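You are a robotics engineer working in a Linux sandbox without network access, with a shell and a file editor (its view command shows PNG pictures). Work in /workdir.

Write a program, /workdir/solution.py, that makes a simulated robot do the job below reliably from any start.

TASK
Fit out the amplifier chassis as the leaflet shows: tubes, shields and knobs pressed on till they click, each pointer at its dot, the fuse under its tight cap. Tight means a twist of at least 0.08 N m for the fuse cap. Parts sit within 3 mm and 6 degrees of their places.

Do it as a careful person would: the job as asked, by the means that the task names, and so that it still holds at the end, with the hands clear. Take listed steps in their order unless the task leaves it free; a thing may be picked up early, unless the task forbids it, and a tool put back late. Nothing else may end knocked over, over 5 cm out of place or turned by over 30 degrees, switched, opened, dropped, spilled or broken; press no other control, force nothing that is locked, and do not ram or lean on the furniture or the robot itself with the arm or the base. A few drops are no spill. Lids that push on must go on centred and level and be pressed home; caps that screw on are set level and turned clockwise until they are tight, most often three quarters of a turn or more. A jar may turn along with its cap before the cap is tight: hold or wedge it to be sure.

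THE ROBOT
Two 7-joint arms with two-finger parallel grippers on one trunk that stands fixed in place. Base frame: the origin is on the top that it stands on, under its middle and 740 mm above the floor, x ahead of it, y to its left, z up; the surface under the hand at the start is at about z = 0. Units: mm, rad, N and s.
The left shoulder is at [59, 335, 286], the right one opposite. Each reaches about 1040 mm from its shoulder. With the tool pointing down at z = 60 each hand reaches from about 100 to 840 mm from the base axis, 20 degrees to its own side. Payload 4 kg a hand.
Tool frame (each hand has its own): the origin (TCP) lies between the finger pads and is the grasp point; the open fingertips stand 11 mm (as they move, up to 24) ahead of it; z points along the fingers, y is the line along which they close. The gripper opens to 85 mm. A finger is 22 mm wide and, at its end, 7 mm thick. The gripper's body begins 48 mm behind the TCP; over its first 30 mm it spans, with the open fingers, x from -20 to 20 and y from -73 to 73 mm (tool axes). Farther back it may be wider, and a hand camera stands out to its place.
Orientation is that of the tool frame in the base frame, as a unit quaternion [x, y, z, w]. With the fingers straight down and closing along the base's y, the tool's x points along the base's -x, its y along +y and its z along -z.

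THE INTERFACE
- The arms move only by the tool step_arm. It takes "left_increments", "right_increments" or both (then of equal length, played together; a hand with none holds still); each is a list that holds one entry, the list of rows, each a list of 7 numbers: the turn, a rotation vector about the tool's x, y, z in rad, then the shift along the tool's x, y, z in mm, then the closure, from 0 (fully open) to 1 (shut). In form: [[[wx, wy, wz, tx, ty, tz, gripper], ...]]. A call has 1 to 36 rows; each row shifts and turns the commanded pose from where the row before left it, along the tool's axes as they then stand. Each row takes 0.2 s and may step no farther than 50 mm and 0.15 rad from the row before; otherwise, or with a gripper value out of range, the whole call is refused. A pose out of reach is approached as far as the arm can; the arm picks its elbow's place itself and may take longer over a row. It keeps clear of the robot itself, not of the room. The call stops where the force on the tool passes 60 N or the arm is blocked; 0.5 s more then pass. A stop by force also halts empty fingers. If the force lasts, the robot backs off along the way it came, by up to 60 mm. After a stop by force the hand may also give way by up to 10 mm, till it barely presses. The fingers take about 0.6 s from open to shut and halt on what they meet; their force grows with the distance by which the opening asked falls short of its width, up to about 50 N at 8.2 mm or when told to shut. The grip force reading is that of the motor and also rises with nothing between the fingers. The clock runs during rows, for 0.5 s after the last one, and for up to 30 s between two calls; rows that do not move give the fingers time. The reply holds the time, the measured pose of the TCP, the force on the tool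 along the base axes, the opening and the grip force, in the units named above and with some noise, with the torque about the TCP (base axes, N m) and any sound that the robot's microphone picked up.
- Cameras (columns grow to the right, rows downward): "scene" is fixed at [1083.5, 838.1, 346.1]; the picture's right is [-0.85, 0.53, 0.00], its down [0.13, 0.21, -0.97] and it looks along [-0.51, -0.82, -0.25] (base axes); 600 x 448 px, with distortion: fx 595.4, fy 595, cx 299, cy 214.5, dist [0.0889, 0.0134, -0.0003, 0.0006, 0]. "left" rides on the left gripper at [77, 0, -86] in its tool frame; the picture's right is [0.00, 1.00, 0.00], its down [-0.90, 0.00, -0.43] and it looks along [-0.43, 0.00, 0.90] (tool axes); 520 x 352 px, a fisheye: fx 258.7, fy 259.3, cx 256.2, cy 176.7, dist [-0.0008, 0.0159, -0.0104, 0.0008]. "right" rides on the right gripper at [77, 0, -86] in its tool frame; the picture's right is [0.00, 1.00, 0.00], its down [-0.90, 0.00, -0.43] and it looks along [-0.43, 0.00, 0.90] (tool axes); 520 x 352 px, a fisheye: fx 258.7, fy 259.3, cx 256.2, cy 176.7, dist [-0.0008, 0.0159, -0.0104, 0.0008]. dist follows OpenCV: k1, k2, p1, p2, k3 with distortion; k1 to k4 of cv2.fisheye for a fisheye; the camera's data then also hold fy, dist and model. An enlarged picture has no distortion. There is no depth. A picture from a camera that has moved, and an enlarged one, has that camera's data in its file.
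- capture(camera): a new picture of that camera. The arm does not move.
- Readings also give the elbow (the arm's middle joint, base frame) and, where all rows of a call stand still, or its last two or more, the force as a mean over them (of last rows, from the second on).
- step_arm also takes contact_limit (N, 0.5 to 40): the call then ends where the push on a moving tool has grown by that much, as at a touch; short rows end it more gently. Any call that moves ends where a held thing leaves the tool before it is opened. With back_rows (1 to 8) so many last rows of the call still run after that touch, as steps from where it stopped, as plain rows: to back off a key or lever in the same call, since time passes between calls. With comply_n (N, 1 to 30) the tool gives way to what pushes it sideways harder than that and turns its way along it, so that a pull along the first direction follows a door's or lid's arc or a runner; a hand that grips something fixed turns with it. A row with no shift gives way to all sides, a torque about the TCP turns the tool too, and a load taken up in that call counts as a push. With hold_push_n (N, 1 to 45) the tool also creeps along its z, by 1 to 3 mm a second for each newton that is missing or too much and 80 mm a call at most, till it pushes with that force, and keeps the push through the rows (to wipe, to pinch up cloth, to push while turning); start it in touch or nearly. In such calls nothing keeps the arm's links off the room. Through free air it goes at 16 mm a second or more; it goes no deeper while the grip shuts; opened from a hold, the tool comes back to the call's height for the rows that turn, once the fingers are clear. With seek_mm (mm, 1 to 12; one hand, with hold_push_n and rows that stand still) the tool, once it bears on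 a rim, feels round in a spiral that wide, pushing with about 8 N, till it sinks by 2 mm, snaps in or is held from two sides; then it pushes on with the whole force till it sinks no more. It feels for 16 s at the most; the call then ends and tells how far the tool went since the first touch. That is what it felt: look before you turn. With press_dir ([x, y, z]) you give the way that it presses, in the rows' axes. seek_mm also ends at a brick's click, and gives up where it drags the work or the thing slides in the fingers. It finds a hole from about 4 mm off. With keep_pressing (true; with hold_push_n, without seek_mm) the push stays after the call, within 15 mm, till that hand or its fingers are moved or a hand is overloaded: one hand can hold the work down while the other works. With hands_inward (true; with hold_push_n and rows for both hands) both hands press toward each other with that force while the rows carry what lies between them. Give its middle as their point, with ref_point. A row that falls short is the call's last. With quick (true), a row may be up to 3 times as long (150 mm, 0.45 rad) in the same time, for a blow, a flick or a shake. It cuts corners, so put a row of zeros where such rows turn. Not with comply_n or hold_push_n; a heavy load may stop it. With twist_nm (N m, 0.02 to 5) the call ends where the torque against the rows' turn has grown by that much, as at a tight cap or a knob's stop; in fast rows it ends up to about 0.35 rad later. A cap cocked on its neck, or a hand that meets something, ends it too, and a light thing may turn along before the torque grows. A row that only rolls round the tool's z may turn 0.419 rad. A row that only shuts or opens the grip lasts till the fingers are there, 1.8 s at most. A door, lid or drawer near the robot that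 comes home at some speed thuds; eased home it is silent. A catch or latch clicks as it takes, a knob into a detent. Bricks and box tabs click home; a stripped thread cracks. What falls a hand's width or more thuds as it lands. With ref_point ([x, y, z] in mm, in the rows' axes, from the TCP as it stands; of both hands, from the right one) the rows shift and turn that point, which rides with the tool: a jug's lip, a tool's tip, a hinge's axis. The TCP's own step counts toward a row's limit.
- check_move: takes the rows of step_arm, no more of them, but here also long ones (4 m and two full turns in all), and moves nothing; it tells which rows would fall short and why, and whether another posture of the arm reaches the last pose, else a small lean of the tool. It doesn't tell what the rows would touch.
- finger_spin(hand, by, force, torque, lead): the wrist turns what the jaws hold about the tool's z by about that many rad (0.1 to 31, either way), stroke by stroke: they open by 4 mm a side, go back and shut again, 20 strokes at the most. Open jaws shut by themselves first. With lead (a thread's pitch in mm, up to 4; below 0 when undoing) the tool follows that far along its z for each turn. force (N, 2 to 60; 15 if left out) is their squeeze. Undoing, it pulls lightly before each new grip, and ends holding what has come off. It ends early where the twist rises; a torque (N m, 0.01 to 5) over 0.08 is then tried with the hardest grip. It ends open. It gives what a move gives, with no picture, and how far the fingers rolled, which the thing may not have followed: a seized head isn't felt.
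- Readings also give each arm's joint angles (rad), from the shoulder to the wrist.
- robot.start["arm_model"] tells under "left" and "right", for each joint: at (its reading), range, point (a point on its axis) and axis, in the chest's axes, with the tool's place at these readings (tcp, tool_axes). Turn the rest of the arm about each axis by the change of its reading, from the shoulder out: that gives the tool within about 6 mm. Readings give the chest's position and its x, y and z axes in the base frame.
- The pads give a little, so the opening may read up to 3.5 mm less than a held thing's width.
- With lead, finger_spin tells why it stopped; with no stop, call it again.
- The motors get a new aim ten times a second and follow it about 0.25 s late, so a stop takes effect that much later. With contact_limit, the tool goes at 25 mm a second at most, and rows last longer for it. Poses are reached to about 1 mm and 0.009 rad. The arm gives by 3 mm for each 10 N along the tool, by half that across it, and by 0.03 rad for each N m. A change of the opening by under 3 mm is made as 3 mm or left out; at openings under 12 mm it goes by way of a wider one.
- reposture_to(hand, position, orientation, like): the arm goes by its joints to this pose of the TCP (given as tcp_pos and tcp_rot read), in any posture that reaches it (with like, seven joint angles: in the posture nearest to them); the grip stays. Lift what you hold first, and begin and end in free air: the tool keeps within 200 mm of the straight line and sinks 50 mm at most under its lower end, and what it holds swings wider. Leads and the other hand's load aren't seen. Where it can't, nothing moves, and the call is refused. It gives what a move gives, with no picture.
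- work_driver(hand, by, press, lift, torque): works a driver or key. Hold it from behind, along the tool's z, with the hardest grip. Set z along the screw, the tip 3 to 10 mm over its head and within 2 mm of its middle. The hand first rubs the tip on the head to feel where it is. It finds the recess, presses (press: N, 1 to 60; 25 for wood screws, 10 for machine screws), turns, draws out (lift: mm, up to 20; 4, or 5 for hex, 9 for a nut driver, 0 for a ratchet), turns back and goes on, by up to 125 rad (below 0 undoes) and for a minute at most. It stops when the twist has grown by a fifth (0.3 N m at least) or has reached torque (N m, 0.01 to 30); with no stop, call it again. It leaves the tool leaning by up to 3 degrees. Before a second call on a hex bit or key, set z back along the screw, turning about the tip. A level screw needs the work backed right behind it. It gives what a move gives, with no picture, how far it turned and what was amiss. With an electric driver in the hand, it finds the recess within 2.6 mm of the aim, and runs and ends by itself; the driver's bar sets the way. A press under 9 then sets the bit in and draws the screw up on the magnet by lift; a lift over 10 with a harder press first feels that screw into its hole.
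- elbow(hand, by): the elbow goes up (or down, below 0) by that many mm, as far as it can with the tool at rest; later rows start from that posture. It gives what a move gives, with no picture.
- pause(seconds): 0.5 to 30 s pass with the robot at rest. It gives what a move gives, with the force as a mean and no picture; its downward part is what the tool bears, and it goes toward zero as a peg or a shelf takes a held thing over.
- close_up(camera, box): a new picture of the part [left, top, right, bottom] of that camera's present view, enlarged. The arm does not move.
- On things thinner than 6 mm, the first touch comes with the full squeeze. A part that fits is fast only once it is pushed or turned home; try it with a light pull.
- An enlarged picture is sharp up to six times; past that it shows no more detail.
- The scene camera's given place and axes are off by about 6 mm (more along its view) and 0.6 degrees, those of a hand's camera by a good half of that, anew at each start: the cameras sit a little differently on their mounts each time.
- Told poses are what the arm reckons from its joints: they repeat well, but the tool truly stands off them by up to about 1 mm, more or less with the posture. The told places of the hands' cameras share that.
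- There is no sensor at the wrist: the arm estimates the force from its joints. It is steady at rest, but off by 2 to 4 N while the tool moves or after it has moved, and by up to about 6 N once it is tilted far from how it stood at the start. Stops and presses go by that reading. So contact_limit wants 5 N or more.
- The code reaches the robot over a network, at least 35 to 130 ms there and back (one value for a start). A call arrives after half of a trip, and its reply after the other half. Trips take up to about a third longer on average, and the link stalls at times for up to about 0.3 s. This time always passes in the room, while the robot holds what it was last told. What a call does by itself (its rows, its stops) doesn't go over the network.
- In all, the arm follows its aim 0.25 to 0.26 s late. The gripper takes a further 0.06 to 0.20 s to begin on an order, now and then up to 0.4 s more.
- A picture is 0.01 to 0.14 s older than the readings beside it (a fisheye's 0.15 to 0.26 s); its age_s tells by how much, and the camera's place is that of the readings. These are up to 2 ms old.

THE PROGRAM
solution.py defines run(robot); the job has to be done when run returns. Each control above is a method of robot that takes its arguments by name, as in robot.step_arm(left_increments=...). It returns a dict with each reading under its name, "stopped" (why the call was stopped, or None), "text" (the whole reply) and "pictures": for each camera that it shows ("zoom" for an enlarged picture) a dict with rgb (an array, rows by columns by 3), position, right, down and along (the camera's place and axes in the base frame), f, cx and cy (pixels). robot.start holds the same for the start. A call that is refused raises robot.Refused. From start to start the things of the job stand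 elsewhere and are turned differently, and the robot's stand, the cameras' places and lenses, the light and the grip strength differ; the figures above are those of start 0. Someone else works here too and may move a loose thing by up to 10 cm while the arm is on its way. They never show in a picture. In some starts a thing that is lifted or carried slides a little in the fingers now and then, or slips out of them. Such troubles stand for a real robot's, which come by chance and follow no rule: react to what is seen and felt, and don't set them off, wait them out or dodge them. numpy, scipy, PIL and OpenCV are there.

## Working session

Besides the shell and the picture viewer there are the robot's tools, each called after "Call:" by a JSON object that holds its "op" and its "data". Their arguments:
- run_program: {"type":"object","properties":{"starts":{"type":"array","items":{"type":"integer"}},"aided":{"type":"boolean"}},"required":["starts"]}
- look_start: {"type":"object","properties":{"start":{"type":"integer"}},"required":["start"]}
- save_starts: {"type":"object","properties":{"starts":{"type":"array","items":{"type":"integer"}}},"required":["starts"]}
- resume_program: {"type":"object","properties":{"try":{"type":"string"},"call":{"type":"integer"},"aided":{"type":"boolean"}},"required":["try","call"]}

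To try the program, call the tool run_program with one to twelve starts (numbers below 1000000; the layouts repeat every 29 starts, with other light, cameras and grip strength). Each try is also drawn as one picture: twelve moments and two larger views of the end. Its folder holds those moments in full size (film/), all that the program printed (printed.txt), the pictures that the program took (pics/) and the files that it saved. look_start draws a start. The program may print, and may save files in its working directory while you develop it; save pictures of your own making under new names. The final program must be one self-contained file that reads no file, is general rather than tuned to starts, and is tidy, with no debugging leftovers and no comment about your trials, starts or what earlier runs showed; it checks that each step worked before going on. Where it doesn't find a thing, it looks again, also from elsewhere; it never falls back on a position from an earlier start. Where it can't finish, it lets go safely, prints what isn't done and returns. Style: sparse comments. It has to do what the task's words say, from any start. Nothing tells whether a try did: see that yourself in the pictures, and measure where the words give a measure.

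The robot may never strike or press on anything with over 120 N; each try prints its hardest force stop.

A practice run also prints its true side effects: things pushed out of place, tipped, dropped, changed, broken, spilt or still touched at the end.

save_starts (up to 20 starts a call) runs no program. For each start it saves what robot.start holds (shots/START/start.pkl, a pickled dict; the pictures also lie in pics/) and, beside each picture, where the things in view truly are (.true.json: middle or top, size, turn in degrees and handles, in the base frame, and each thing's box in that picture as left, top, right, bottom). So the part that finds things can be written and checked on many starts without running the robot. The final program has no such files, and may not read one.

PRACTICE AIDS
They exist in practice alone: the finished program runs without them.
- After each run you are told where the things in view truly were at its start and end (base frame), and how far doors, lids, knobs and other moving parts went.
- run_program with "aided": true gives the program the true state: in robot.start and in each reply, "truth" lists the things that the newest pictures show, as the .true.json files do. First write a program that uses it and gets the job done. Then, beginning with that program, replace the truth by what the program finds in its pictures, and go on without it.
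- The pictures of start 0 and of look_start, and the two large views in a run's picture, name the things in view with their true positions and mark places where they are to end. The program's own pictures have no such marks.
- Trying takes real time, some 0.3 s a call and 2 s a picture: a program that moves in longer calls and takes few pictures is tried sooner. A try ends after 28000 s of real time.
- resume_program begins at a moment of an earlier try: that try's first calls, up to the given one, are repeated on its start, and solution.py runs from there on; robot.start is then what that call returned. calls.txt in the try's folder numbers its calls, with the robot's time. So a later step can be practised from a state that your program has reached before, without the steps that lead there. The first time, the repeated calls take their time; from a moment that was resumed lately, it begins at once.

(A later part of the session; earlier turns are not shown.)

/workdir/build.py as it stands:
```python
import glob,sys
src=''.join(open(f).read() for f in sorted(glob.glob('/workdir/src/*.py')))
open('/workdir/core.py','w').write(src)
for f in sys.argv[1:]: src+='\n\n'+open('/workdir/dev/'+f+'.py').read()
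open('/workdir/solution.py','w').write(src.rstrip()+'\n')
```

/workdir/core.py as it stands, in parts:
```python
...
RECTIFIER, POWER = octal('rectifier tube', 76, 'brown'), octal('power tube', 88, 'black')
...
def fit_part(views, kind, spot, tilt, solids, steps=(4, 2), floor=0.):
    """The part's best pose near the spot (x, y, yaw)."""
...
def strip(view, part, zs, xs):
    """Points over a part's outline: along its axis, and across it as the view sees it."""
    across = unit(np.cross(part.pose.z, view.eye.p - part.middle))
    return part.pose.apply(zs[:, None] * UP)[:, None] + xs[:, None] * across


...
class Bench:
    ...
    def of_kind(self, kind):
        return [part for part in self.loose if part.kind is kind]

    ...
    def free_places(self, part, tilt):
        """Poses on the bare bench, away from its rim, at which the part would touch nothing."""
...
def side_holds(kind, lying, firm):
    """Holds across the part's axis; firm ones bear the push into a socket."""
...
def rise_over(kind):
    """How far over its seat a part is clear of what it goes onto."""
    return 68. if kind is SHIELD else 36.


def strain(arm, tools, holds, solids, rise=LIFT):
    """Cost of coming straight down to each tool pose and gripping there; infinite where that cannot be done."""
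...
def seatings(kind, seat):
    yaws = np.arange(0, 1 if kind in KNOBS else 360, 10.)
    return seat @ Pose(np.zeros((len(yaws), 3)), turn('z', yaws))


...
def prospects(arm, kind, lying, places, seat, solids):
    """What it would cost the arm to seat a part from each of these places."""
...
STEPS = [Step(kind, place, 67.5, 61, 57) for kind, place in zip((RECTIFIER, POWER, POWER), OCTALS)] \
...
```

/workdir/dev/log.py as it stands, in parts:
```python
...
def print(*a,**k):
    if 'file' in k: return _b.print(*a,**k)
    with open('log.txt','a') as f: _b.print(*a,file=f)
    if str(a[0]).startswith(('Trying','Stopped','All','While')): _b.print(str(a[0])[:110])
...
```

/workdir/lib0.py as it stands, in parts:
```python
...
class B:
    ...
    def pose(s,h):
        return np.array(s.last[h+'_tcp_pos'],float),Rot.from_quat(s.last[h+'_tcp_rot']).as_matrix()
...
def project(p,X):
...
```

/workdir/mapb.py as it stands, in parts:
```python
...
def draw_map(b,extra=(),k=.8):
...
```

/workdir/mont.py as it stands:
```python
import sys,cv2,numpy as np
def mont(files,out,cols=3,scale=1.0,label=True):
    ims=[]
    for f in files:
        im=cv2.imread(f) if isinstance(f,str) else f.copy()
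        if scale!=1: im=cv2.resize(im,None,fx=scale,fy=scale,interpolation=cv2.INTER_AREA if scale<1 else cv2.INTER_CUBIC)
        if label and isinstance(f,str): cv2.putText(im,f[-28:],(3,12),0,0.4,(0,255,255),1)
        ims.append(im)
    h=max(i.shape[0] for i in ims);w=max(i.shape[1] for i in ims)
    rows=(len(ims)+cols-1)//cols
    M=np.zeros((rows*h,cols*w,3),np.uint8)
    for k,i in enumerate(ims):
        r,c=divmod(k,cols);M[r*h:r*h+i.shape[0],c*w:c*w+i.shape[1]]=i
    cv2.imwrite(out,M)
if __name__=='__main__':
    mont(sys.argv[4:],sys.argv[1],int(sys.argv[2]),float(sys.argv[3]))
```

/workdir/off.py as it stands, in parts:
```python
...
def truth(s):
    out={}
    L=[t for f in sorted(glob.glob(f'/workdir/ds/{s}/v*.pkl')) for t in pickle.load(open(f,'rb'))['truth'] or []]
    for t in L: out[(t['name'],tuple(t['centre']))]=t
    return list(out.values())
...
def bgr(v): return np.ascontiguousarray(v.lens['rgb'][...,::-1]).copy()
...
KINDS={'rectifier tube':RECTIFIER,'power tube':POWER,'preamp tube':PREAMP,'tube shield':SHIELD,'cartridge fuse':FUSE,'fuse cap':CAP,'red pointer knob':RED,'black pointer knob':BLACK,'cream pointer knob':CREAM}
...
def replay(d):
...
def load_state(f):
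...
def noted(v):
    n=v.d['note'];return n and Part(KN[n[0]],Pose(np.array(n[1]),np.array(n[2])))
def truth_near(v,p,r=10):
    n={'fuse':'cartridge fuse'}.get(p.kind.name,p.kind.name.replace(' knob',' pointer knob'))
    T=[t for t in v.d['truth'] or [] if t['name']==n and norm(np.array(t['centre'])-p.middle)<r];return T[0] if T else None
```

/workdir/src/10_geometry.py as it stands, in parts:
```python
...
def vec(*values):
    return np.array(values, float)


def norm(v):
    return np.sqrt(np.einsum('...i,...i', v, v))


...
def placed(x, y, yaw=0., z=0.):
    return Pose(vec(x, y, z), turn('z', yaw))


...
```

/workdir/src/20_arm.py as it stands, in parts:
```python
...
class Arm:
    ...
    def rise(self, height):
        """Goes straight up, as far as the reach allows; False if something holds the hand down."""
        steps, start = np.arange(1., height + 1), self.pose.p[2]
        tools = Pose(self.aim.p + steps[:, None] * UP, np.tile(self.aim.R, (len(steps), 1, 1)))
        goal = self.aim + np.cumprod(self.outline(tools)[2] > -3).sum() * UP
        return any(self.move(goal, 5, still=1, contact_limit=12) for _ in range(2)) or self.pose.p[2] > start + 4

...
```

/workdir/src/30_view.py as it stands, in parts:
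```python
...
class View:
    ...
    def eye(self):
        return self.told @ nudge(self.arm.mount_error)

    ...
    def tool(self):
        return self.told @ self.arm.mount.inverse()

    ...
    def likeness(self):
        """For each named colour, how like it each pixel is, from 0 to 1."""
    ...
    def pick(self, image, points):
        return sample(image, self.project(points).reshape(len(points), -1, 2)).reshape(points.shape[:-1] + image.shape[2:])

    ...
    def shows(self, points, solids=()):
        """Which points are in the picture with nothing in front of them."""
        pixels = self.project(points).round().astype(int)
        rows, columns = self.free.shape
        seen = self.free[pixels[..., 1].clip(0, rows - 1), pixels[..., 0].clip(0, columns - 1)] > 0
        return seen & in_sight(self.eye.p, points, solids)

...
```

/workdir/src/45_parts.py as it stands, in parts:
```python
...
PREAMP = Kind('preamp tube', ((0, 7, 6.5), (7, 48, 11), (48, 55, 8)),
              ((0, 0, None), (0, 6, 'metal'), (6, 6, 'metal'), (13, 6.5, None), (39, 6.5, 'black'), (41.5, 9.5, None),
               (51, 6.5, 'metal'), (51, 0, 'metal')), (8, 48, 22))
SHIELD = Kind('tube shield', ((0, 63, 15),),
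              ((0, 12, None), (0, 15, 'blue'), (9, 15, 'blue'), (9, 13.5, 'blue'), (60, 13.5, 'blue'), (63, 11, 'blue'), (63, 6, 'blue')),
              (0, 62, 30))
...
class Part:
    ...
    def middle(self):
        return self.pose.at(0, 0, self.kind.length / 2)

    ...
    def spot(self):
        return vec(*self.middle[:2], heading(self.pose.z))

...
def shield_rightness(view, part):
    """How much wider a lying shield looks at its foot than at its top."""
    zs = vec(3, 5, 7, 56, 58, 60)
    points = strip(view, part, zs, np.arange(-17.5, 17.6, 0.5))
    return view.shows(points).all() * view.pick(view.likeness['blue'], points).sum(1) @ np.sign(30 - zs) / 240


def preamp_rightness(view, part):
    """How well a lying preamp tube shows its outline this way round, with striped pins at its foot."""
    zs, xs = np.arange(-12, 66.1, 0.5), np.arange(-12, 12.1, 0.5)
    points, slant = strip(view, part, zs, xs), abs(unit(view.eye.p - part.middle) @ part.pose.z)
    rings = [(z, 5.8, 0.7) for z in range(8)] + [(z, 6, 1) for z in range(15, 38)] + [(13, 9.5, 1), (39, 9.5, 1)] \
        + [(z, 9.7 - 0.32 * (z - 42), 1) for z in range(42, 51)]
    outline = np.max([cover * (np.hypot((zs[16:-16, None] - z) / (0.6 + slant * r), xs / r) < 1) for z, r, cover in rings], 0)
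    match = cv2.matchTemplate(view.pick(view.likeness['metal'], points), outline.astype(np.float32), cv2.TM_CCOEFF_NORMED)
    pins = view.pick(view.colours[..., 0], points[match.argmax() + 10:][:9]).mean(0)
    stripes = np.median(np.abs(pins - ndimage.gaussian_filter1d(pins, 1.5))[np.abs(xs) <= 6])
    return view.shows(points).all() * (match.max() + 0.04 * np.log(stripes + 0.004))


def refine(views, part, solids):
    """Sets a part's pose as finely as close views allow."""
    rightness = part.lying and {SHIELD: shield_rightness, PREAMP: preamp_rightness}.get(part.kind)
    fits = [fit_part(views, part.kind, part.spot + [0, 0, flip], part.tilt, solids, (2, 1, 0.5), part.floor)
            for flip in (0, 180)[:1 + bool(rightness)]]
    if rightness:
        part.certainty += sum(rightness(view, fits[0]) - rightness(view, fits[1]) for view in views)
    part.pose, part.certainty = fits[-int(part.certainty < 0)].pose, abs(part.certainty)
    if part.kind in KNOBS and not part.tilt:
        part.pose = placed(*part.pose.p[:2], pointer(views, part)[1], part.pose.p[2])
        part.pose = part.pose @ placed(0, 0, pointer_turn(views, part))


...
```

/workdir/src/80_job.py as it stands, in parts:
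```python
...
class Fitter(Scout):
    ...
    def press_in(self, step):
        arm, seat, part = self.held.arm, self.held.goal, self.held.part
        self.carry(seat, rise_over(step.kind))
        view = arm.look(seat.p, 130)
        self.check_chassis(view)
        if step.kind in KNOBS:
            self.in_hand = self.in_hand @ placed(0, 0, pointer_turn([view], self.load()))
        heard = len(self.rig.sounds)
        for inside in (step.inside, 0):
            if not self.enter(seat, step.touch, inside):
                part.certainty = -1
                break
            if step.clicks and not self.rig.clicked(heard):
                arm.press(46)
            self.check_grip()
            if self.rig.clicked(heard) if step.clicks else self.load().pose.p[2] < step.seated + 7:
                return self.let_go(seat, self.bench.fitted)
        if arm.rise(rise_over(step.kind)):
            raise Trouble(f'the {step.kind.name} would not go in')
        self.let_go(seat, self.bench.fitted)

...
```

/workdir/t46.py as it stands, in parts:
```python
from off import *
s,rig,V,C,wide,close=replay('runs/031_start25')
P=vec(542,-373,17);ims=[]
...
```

View /workdir/v/m.png

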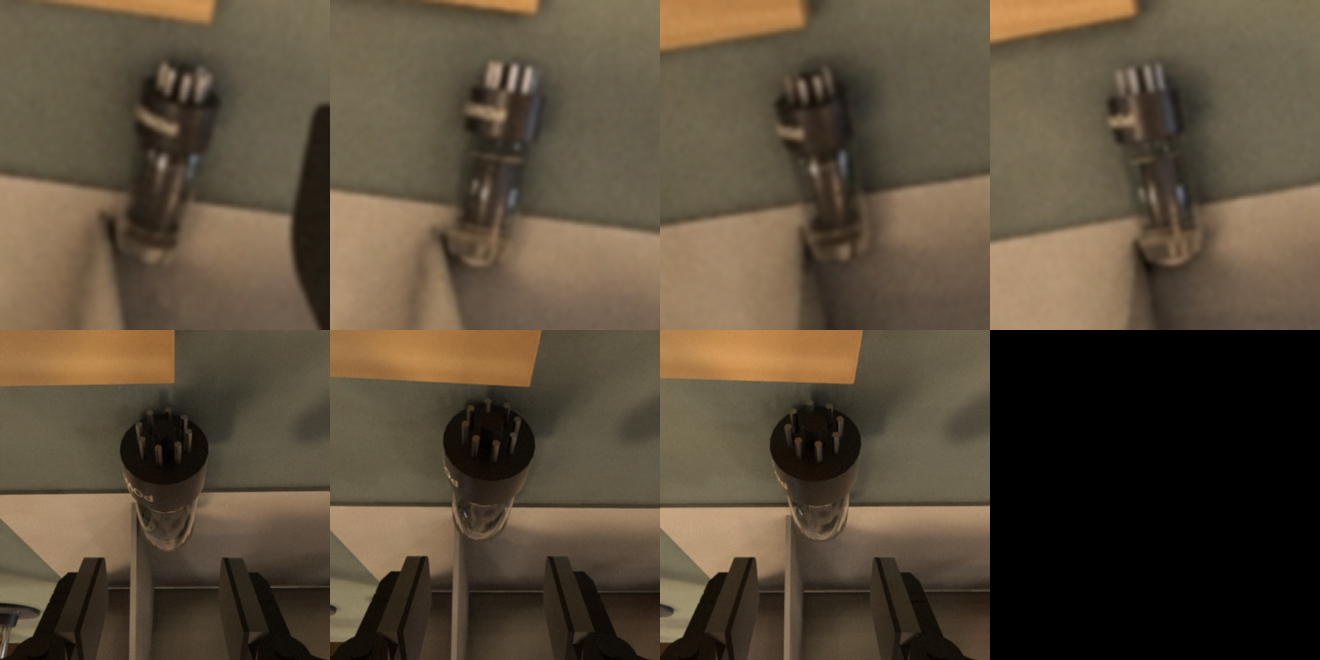

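```bash
cd /workdir && export OMP_NUM_THREADS=1 OPENBLAS_NUM_THREADS=1 && cat > t47.py <<'E'
from off import *
import sys
def octal_rightness(view, part):
    points = strip(view, part, np.arange(15., 28, 2), vec(-20.5, -13.5, 13.5, 20.5))
    colours = view.pick(view.colours, points)
    return view.shows(points).all() * norm(colours[:, ::3] - colours[:, 1:3]).mean()
for d in sys.argv[1:]:
    s,rig,V,C,wide,close=replay(d)
    out=[]
    for i,v in enumerate(V):
        p=noted(v)
        if p and v.d['tag']=='examine' and p.kind in(POWER,RECTIFIER) and p.lying and i+1<len(V) and V[i+1].d['tag']=='examine' and noted(V[i+1]) and V[i+1].d['note']==v.d['note'] and truth_near(v,p,12):
            vs=V[i:i+2]
            fits=[fit_part(vs,p.kind,p.spot+[0,0,f],90,[],(4,2,1,.5)) for f in(0,180)]
            out.append(f"{p.kind.name[0]} {fits[0].score:.2f}/{fits[1].score:.2f} "+' '.join(f'{octal_rightness(w,fits[0]):.2f}/{octal_rightness(w,fits[1]):.2f}' for w in vs))
    print(s,' | '.join(out))
if len(sys.argv)==1:
    s,rig,V,C,wide,close=replay('runs/031_start25');P=vec(542,-373,17)
    vs=[v for v in close if v.shows(P[None]).all()]
    fits=[fit_part(vs,POWER,vec(542,-373,f),90,[],(4,2,1,.5)) for f in(0,180)]
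    print([(f.score,f.spot) for f in fits],[f'{octal_rightness(w,fits[0]):.2f}/{octal_rightness(w,fits[1]):.2f}' for w in vs])
E
python3 t47.py; (python3 t47.py runs/030* > v/a.txt & python3 t47.py runs/029* runs/028_start[0125] > v/b.txt; wait); cat v/a.txt v/b.txt
```

```text
[(np.float64(0.4012309711156477), array([ 541. , -373. ,    1.5])), (np.float64(0.5709257760566184), array([ 542., -372.,  180.]))] ['0.22/0.00', '0.23/0.31', '0.23/0.34', '0.20/0.30']
13 p 0.64/0.39 0.64/0.18 0.56/0.13 | p 0.57/0.44 0.84/0.29 0.81/0.22 | p 0.50/0.39 0.76/0.72 0.62/0.54 | p 0.49/0.38 0.76/0.72 0.54/0.56 | p 0.55/0.46 0.89/0.23 0.99/0.27
14 r 0.63/0.09 0.91/0.29 0.78/0.17 | p 0.56/0.44 0.57/0.30 0.65/0.30 | p 0.62/0.46 0.60/0.28 0.65/0.32 | p 0.58/0.35 0.50/0.27 0.60/0.15 | p 0.58/0.48 0.53/0.29 0.70/0.31
15 r 0.62/0.12 0.83/0.33 0.91/0.18 | p 0.55/0.49 0.74/0.28 0.77/0.24 | p 0.55/0.38 0.87/0.33 0.96/0.24
16 p 0.57/0.42 0.65/0.32 0.57/0.30 | p 0.56/0.37 0.91/0.25 0.91/0.38
17 r 0.44/0.08 0.71/0.37 0.69/0.33 | r 0.66/0.19 0.82/0.19 0.75/0.15 | p 0.56/0.41 0.74/0.23 0.82/0.25 | p 0.62/0.49 0.51/0.17 0.58/0.28 | p 0.53/0.38 0.64/0.27 0.72/0.32 | p 0.53/0.38 0.58/0.32 0.76/0.30 | p 0.53/0.38 0.75/0.30 0.76/0.32 | p 0.53/0.46 0.75/0.21 0.86/0.18
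18 r 0.67/0.18 0.86/0.35 0.90/0.19 | r 0.66/0.14 0.64/0.26 0.75/0.44 | p 0.50/0.42 0.64/0.28 0.86/0.07 | p 0.57/0.42 0.89/0.34 0.82/0.28
19 p 0.56/0.46 0.73/0.23 0.58/0.22
20 p 0.50/0.37 0.69/0.30 0.76/0.37 | p 0.56/0.41 0.75/0.33 0.81/0.36
10 p 0.57/0.40 0.82/0.29 0.83/0.24 | p 0.56/0.40 0.86/0.31 0.79/0.25 | p 0.68/0.49 0.72/0.26 0.76/0.20
11 r 0.60/0.13 0.86/0.33 0.77/0.44 | r 0.60/0.12 0.83/0.28 0.78/0.21 | p 0.64/0.45 0.53/0.15 0.61/0.14 | p 0.65/0.46 0.52/0.19 0.60/0.15 | p 0.64/0.46 0.51/0.18 0.57/0.15 | p 0.67/0.40 0.86/0.16 0.76/0.38 | p 0.56/0.46 0.45/0.17 0.53/0.25 | p 0.59/0.42 0.96/0.30 0.85/0.27
12 r 0.65/0.16 0.96/0.22 0.84/0.35 | r 0.65/0.14 1.07/0.21 0.99/0.27 | p 0.61/0.44 0.66/0.18 0.66/0.30 | p 0.62/0.46 0.66/0.20 0.65/0.33 | p 0.59/0.41 0.87/0.35 0.77/0.24 | p 0.57/0.44 0.72/0.30 0.82/0.27 | p 0.56/0.42 0.83/0.33 0.60/0.25
3 p 0.58/0.45 0.66/0.23 0.68/0.24 | p 0.57/0.41 1.04/0.29 1.02/0.30 | p 0.57/0.50 0.87/0.31 0.82/0.22 | p 0.57/0.41 1.04/0.29 1.03/0.31
4 p 0.49/0.44 0.80/0.25 0.79/0.22 | p 0.57/0.41 0.81/0.13 0.98/0.23 | p 0.56/0.47 1.15/0.23 1.02/0.16 | p 0.54/0.45 0.86/0.30 0.88/0.28
6 p 0.53/0.38 0.75/0.30 0.81/0.25 | p 0.57/0.39 0.80/0.26 0.76/0.32 | p 0.44/0.35 0.52/0.16 0.51/0.14 | p 0.60/0.44 0.81/0.28 0.82/0.23
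7 r 0.49/0.07 0.68/0.50 0.78/0.89 | r 0.61/0.15 1.00/0.26 0.73/0.41 | p 0.60/0.47 0.81/0.27 0.89/0.22 | p 0.58/0.48 0.76/0.19 0.80/0.25 | p 0.58/0.49 0.75/0.26 0.78/0.30 | p 0.55/0.45 0.77/0.28 0.99/0.16 | p 0.62/0.44 0.77/0.27 0.84/0.11
8 r 0.41/0.07 0.56/0.28 0.64/0.14 | r 0.62/0.14 0.84/0.28 0.82/0.43 | p 0.40/0.48 0.49/0.90 0.38/0.86 | p 0.54/0.38 0.89/0.26 0.81/0.23 | p 0.60/0.49 0.86/0.30 0.67/0.18
0 p 0.59/0.44 0.75/0.36 0.84/0.27 | p 0.58/0.47 0.79/0.37 0.79/0.21 | p 0.54/0.45 0.81/0.23 0.98/0.13 | p 0.53/0.46 0.91/0.35 0.88/0.24
1 p 0.56/0.51 0.87/0.29 0.79/0.10 | p 0.58/0.47 0.95/0.40 0.90/0.18
2 p 0.60/0.42 0.76/0.30 0.76/0.20 | p 0.55/0.45 0.78/0.39 0.74/0.36 | p 0.62/0.42 0.86/0.30 0.82/0.19
5 p 0.57/0.44 0.66/0.30 0.78/0.27 | p 0.59/0.43 0.87/0.34 0.95/0.19 | p 0.55/0.42 0.89/0.29 0.97/0.07 | p 0.56/0.41 0.88/0.27 0.97/0.09 | p 0.55/0.50 0.89/0.19 0.77/0.26
```

```bash
cd /workdir && export OMP_NUM_THREADS=1 OPENBLAS_NUM_THREADS=1 && python3 - <<'E'
def sub(f,a,b):
    s=open(f).read(); assert s.count(a)==1,(f,a,s.count(a)); open(f,'w').write(s.replace(a,b))
P='src/45_parts.py'
sub(P,'''def refine(views, part, solids):''','''def power_rightness(view, part):
    """How much a lying power tube stands out from the ground where its opaque base should be."""
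    points = strip(view, part, np.arange(15., 28, 2), vec(-20.5, -13.5, 13.5, 20.5))
    colours = view.pick(view.colours, points) * [1, 4, 1.5]
    return view.shows(points).all() * norm(colours[:, ::3] - colours[:, 1:3]).mean()


def refine(views, part, solids):''')
sub(P,'{SHIELD: shield_rightness, PREAMP: preamp_rightness}','{SHIELD: shield_rightness, PREAMP: preamp_rightness, POWER: power_rightness}')
sub('src/80_job.py','''                part.certainty = -1
                break
''','''                break
''')
sub('src/80_job.py','''        if arm.rise(rise_over(step.kind)):
            raise''','''        if arm.rise(rise_over(step.kind)):
            part.certainty = -1
            raise''')
E
python3 build.py hooks log; sed -i 's/^def octal_rightness/def old_r/; s/octal_rightness(w/power_rightness(w/g' t47.py; python3 t47.py;  python3 t47.py runs/030_start13 runs/029_start8 runs/029_start11 runs/030_start14; cat mapb.py; cat t40.py; ls runs/031_start23/s*.pkl | head -5; ls runs/031_start24/s*.pkl | tail -16 | head -4
```

```text
[(np.float64(0.4012309711156477), array([ 541. , -373. ,    1.5])), (np.float64(0.5709257760566184), array([ 542., -372.,  180.]))] ['0.23/0.00', '0.24/0.41', '0.24/0.43', '0.21/0.38']
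13 p 0.64/0.39 0.73/0.19 0.64/0.15 | p 0.57/0.44 0.93/0.30 0.94/0.23 | p 0.50/0.39 0.95/0.73 0.77/0.55 | p 0.49/0.38 0.97/0.74 0.74/0.56 | p 0.55/0.46 0.93/0.24 1.03/0.28
8 r 0.41/0.07 1.40/0.29 1.67/0.15 | r 0.62/0.14 2.11/0.30 1.96/0.44 | p 0.40/0.48 0.53/0.94 0.40/0.94 | p 0.54/0.38 0.94/0.28 0.86/0.25 | p 0.60/0.49 0.94/0.30 0.79/0.18
11 r 0.60/0.13 2.14/0.37 1.98/0.47 | r 0.60/0.12 1.96/0.30 2.07/0.21 | p 0.64/0.45 0.59/0.20 0.64/0.16 | p 0.65/0.46 0.57/0.21 0.63/0.17 | p 0.64/0.46 0.55/0.21 0.62/0.17 | p 0.67/0.40 0.89/0.18 0.80/0.38 | p 0.56/0.46 0.75/0.18 0.63/0.25 | p 0.59/0.42 1.06/0.31 0.95/0.27
14 r 0.63/0.09 2.00/0.32 1.87/0.19 | p 0.56/0.44 0.60/0.31 0.70/0.30 | p 0.62/0.46 0.68/0.30 0.71/0.33 | p 0.58/0.35 0.59/0.30 0.68/0.22 | p 0.58/0.48 0.59/0.30 0.73/0.32
from off import *
def draw_map(b,extra=(),k=.8):
    y0=b.chassis.p[1]+640;W,H=int(1400*k),int(800*k);im=np.full((H,W,3),255,'u1')
    px=lambda p:(int((y0-p[1])*k),int((1000-p[0])*k))
    xy=b.sheet.xy
    for m,c in((b.top,(215,235,215)),(b.clutter[0].away<1,(170,170,250))):
        for p in xy[m]: cv2.circle(im,px(p),2,c,-1)
    for s in b.fixtures:
        C=cv2.convexHull(np.array([px(c) for c in s.corners()]));cv2.polylines(im,[C],True,(90,90,90),1)
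    for p in b.loose+b.fitted:
        col=(200,80,0) if p.kind is SHIELD else (0,0,0)
        cv2.line(im,px(p.pose.p),px(p.pose.at(0,0,p.kind.length)),col,int(p.kind.radius*k*1.2));cv2.circle(im,px(p.pose.p),2,(0,255,255),-1)
    for p,c in extra: cv2.circle(im,px(p),2,c,-1)
    for x in range(300,1000,100): cv2.putText(im,str(x),(2,px((x,0))[1]),0,.35,0)
    for y in range(-700,1200,100): cv2.putText(im,str(y),(px((0,y))[0]-10,10),0,.35,0)
    return im
if __name__=='__main__':
    import sys
    mont([draw_map(load_state(f).bench) for f in sys.argv[1:]],'v/m.png',1,1)
from off import *
import time
F=load_state('runs/028_start4/s0122.pkl');b=F.bench;step=STEPS[1];seat=F.seat_of(step)
for p in [p for p in b.loose if p.kind is POWER]:
    t=time.time();pl=F.plan(p,seat,True);print(p.middle,pl.arm.side,pl.seats,pl.goal.p,round(pl.cost),time.time()-t,[q and round(q.cost) for q in[plan_seating(a,p,seat,b.solids(p)) for a in F.arms]])
    a=pl.arm;sol=b.solids(p);put(a,p.pose@pl.hold.tool+LIFT*UP,pl.hold.width);load=Part(p.kind,pl.hold.tool.inverse()).balls
    g=pl.goal@pl.hold.tool+LIFT*UP;e=a.solve(g,.2);s=a.reading('joint angles')
    t=time.time();r=a.route(g,sol,load,3);print(' route',r and len(r),time.time()-t,'start',s,'end',e,a.room_at(e,sol,load))
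    for n,q in(('s',s),('e',e)): print('  ',n,[(a.forward(x)[0].p.round().tolist(),round(float(a.room_at(x,sol,load)))) for x in a.ladder(q,sol,load)])
    for x in F.arms:
        q=plan_seating(x,Part(p.kind,pl.goal),seat,sol);print('  then',x.side,q and (round(q.cost),x.solve(q.part.pose@q.hold.tool),x.solve(q.goal@q.hold.tool)))
runs/031_start23/s0068.pkl
runs/031_start23/s0095.pkl
runs/031_start23/s0123.pkl
runs/031_start23/s0155.pkl
runs/031_start23/s0203.pkl
runs/031_start24/s0447.pkl
runs/031_start24/s0472.pkl
runs/031_start24/s0614.pkl
runs/031_start24/s0644.pkl
```

```bash
cd /workdir && export OMP_NUM_THREADS=1 OPENBLAS_NUM_THREADS=1 && python3 - <<'E'
def sub(f,a,b):
    s=open(f).read(); assert s.count(a)==1,(f,a,s.count(a)); open(f,'w').write(s.replace(a,b))
P='src/45_parts.py'
sub(P,"    return view.shows(points).all() * view.pick(view.likeness['blue'], points).sum(1) @ np.sign(30 - zs) / 240","    return view.pick(view.likeness['blue'], points).sum(1) @ np.sign(30 - zs) / 240")
sub(P,"    return view.shows(points).all() * (match.max() + 0.04 * np.log(stripes + 0.004))","    return match.max() + 0.04 * np.log(stripes + 0.004)")
sub(P,"    return view.shows(points).all() * norm(colours[:, ::3] - colours[:, 1:3]).mean()","    return norm(colours[:, ::3] - colours[:, 1:3]).mean()")
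sub(P,'''        part.certainty += sum(rightness(view, fits[0]) - rightness(view, fits[1]) for view in views)
''','''        zs, xs = np.arange(-10., part.kind.length + 11), part.kind.radius * vec(-1.2, 0, 1.2)
        whole = [view for view in views if view.shows(strip(view, part, zs, xs)).all()]
        part.certainty += sum(rightness(view, fits[0]) - rightness(view, fits[1]) for view in whole)
''')
E
python3 build.py hooks log; python3 - <<'E'
import sys;sys.path.insert(0,'/workdir')
from mapb import *
F=load_state('runs/031_start23/s0203.pkl')
a=draw_map(F.bench)
s,rig,V,C,wide,close=replay('runs/031_start23')
ims=[bgr(v) for v in V[34:64] if v.d['tag']=='examine' and noted(v) and abs(noted(v).middle[0]-685)<20][:2]
print([(p.kind.name,p.spot.round(),p.tilt,round(p.score,2)) for p in F.bench.loose],[a.side for a in F.arms])
cv2.imwrite('v/m.png',np.vstack([a[80:560,:1040],np.hstack(ims)]))
E
```

```text
[('tube shield', array([686., 800., -90.]), 90, np.float64(0.77)), ('tube shield', array([624., 630.,   0.]), 0, np.float64(0.68)), ('tube shield', array([600., 706.,   0.]), 0, np.float64(0.7)), ('power tube', array([686.,  12., 177.]), 90, np.float64(0.51)), ('cream knob', array([602., 554.,   0.]), 0, np.float64(0.77)), ('red knob', array([614., 760.,   0.]), 0, np.float64(0.74)), ('fuse cap', array([792., 742.,   0.]), 0, np.float64(0.68)), ('black knob', array([774., 688.,   0.]), 0, np.float64(0.69)), ('power tube', array([328., 134.,  18.]), 90, np.float64(0.44)), ('black knob', array([844., 662.,   0.]), 0, np.float64(0.66)), ('preamp tube', array([ 328., -154.,   84.]), 90, np.float64(0.69)), ('preamp tube', array([702., -36., -57.]), 90, np.float64(0.69)), ('preamp tube', array([730., 172.,   0.]), 0, np.float64(0.62)), ('preamp tube', array([730., 114.,   0.]),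 0, np.float64(0.56)), ('power tube', array([ 764., -190.,  -90.]), 90, np.float64(0.33)), ('fuse', array([772., 143.,   0.]), 0, np.float64(0.54)), ('preamp tube', array([594., 572.,   0.]), 0, np.float64(0.37))] ['left']
```

View /workdir/v/m.png

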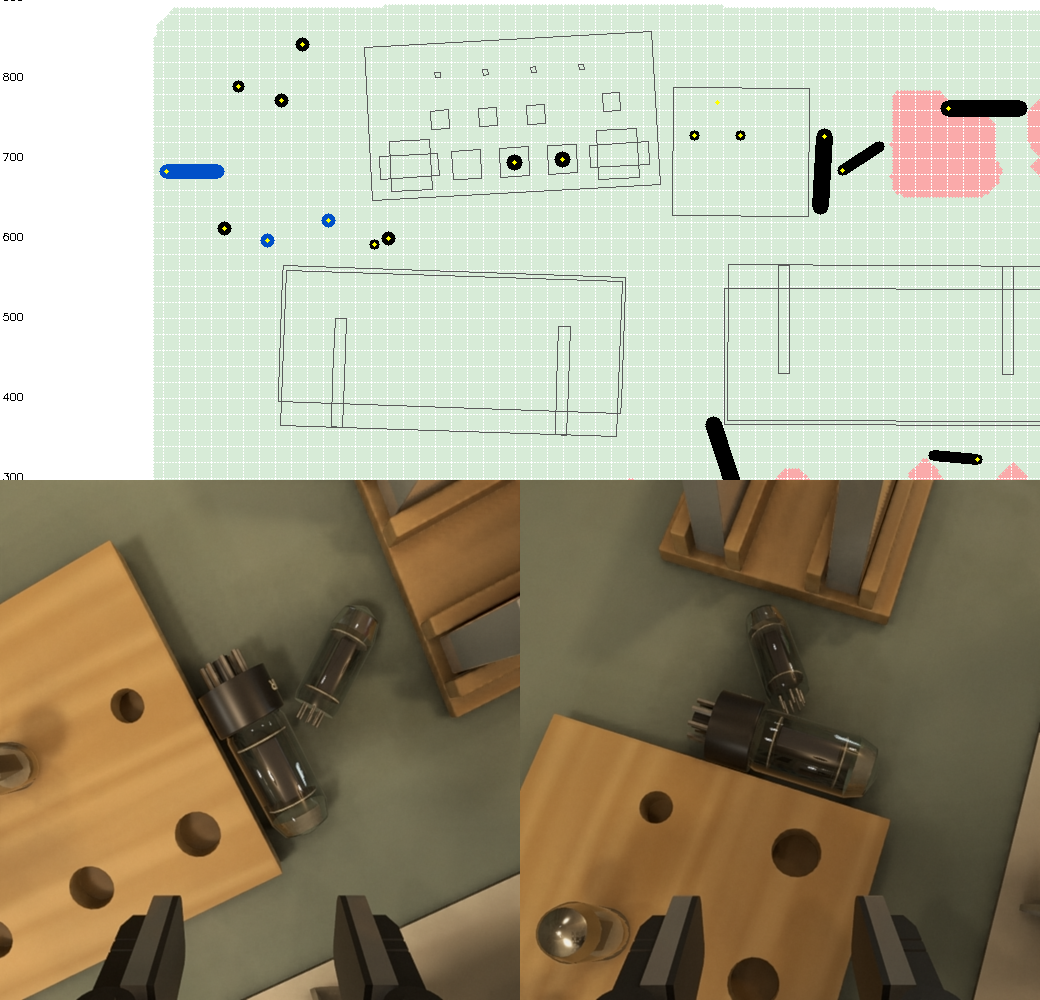

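```bash
cd /workdir && export OMP_NUM_THREADS=1 OPENBLAS_NUM_THREADS=1 && python3 - <<'E'
import sys;sys.path.insert(0,'/workdir')
from off import *
s,rig,V,C,wide,close=replay('runs/031_start23')
ims=[]
for P in (vec(328,-154,11),vec(328,134,16),vec(764,-190,16)):
  n=0
  for v in V[:70]:
    if v.shows(P[None]).all() and v.lens.get('model')!='fisheye' and n<4 and int(v.name[-7:-4])>36:
        u=v.project(P[None])[0].astype(int);k=int(110*v.lens['f']/norm(v.eye.p-P))
        im=cv2.getRectSubPix(bgr(v),(2*k,2*k),tuple(map(float,u)));ims.append(cv2.resize(im,(260,260),interpolation=cv2.INTER_CUBIC));print(v.name[-8:],end=' ');n+=1
  ims+=[np.zeros((260,260,3),'u1')]*(4-n)
mont(ims,'v/m.png',4,1)
print([(t['name'],t['centre']) for t in truth(23) if t['name'] not in KINDS])
E
```

```text
v056.pkl v076.pkl v056.pkl v058.pkl v059.pkl v054.pkl v062.pkl v063.pkl v074.pkl [('amplifier chassis', [753.0, 401.0, 58.0])]
```

View /workdir/v/m.png

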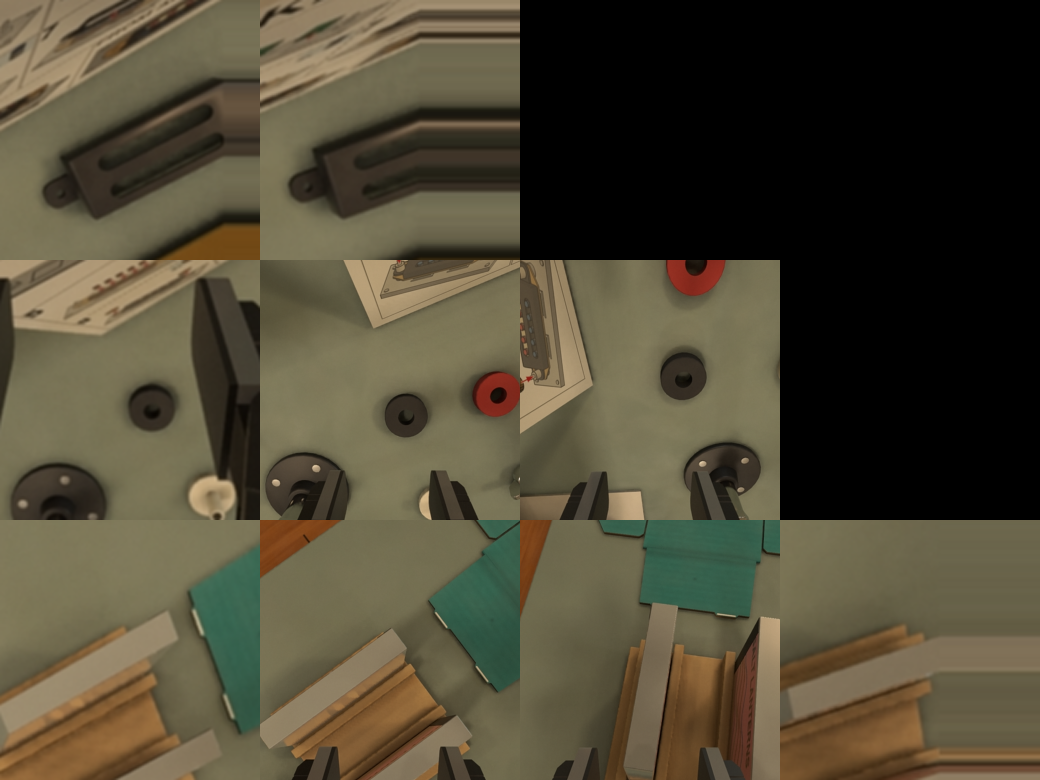

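```bash
cd /workdir && export OMP_NUM_THREADS=1 OPENBLAS_NUM_THREADS=1 && sed -n '/== red knob/,$p' runs/031_start24/log.txt | head -12 | cut -c1-150; sed -n '/^== power/,$p' runs/031_start22/log.txt | head -24 | cut -c1-150; cat > t48.py <<'E'
from off import *
import time
F=load_state('runs/031_start24/s0644.pkl');b=F.bench;step=STEPS[11];seat=b.chassis@placed(*step.place,180,step.seated)
part=b.of_kind(RED)[0];print(part.middle,part.tilt,part.pose.R)
kind,solids=part.kind,b.solids(part)
places=b.free_places(part,90);places=places[::len(places.p)//1500+1];print(len(places.p))
for arm in F.arms:
    h=side_holds(kind,True,True);print('firm lying holds',len(h.cost),np.isfinite(strain(arm,seatings(kind,seat)@h.tool[:,None],h,solids,rise_over(kind)).min(1)).sum())
    print(np.isfinite(prospects(arm,kind,True,places,seat,solids)).sum())
    h=side_holds(kind,True,False);print('loose holds',len(h.cost),np.isfinite(strain(arm,part.pose@h.tool,h,solids)).sum())
E
python3 t48.py
```

```text
== red knob call 614 cpu 56
  622 red knob left shift to [704. 284.] [765. 326.   9.] 0 cost 25 score 0.86
   [pick] red knob [ 0.   0.6 -0.5] tilt 0 / 0.0 yaw 0 
  call 632 ['stopped (left hand): the held thing left the tool; the commanded pose ']
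Trying again: the arm was held up on its way.
   DROP 632 red knob from [765. 326.   9.] at [731. 305.  57.] seats False
   dropped now [] seen [([714.0, 320.0, 10.0], 180, 0.82)]
   SEARCH 650 93
Trying again: no red knob could be taken.
   SEARCH 711 115
Trying again: no red knob could be taken.
   SEARCH 772 137
== power tube call 124 cpu 22
  132 power tube right shift to [ 616. -425.] [ 773. -349.   16.] 90 cost 29 score 0.58
   [pick] power tube [ 0.  -1.4 -0.5] tilt 92 / 92.0 yaw 0 
   [held] power tube [-1.   0.7 -0.7] tilt 93 / 92.2 yaw 0 
   release off [-0.1 -0.2  0.5]
  155 power tube right seat [ 609. -380.   16.] 90 cost 13 score 0.57
   [pick] power tube [-1.  -0.8 -0.5] tilt 92 / 92.0 yaw 0 
  REFUSED 165 [635.  75. 239.] [0.9  0.93 0.01 0.84 0.71 1.32 1.56] [0.398, 0.944, 0.037, 1.375, 0.922, 1.239, -2.276] reposture_to was refused: it fo
   [held] power tube [ 0.6 -0.8 -1.1] tilt 0 / 0.3 yaw 0 
   release off [-0.7  0.7  0.8]
== power tube call 183 cpu 27
   SEARCH 183 43
Trying again: no power tube could be taken.
  236 power tube left shift to [748. 458.] [ 608. -158.   16.] 90 cost 36 score 0.49
   [pick] power tube [ 0.5 -1.9 -0.5] tilt 92 / 92.0 yaw 0 
   [held] power tube [-2.1  0.1 -1.1] tilt 92 / 92.1 yaw 0 
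   release off [ 0.5 -0.3  0.4]
  266 power tube left seat [706. 465.  16.] 90 cost 10 score 0.66
   [pick] power tube [-2.5 -0.3 -0.5] tilt 92 / 92.0 yaw 0 
   [held] power tube [-0.2  0.5  1. ] tilt 1 / 0.3 yaw 0 
   release off [ 0.9 -0.4 -1.4]
== preamp tube call 294 cpu 49
  302 preamp tube right seat [ 730. -293.   40.] 0 cost 9 score 0.73
   [pick] preamp tube [-0.1 -0.5  0.5] tilt 0 / 0.0 yaw 0 
[714.15 320.02   9.5 ] 180 [[ 0.17 -0.98 -0.  ]
 [-0.98 -0.17  0.  ]
 [-0.    0.   -1.  ]]
1032
firm lying holds 186 0
0
loose holds 3150 0
firm lying holds 186 0
0
loose holds 3150 0
```

```bash
cd /workdir && grep -h -A1 "DROP" runs/02[789]*/log.txt runs/03*/log.txt | grep -v '^--' | cut -c1-150; for d in runs/028* runs/029* runs/03*; do echo -n "${d:5}:$(grep -c 'DROP' $d/log.txt)/$(grep -cE 'seat \[|shift to' $d/log.txt) "; done
```

```text
   DROP 137 power tube from [ 597. -337.   16.] at [ 596. -337.   66.] seats True
   dropped now [([602.0, -343.0, 16.0], 92)]
   DROP 767 black knob from [516. 432.  10.] at [620. 337.  73.] seats True
   dropped now [([553.0, 416.0, 9.0], 0)]
   DROP 372 tube shield from [416. 796.  15.] at [416. 796.  65.] seats True
   dropped now [([376.0, 735.0, 15.0], 90)]
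   DROP 432 tube shield from [424. 329.  15.] at [463. 275. 255.] seats True
   dropped now [([561.0, 261.0, 15.0], 90)]
   DROP 380 tube shield from [520. 766.  15.] at [449. 775.  84.] seats False
   dropped now [([414.0, 738.0, 15.0], 90)]
   DROP 387 tube shield from [559. 651.  15.] at [535. 682.  78.] seats False
   dropped now [([525.0, 650.0, 15.0], 90)] seen [([482.0, 747.0, 15.0], 90, 0.82), ([526.0, 651.0, 15.0], 90, 0.8)]
   DROP 632 red knob from [765. 326.   9.] at [731. 305.  57.] seats False
   dropped now [] seen [([714.0, 320.0, 10.0], 180, 0.82)]
028_start0:2/20 028_start1:1/20 028_start2:0/19 028_start3:0/19 028_start4:0/9 028_start5:1/22 029_start10:0/20 029_start11:0/22 029_start12:0/23 029_start3:0/21 029_start4:0/19 029_start6:0/21 029_start7:0/19 029_start8:1/19 030_start13:1/22 030_start14:0/23 030_start15:0/13 030_start16:0/17 030_start17:0/26 030_start18:0/19 030_start19:0/17 030_start20:0/20 031_start21:0/20 031_start22:0/23 031_start23:0/3 031_start24:1/15 031_start25:0/17 031_start26:0/19 031_start27:0/20 031_start28:0/18 
```

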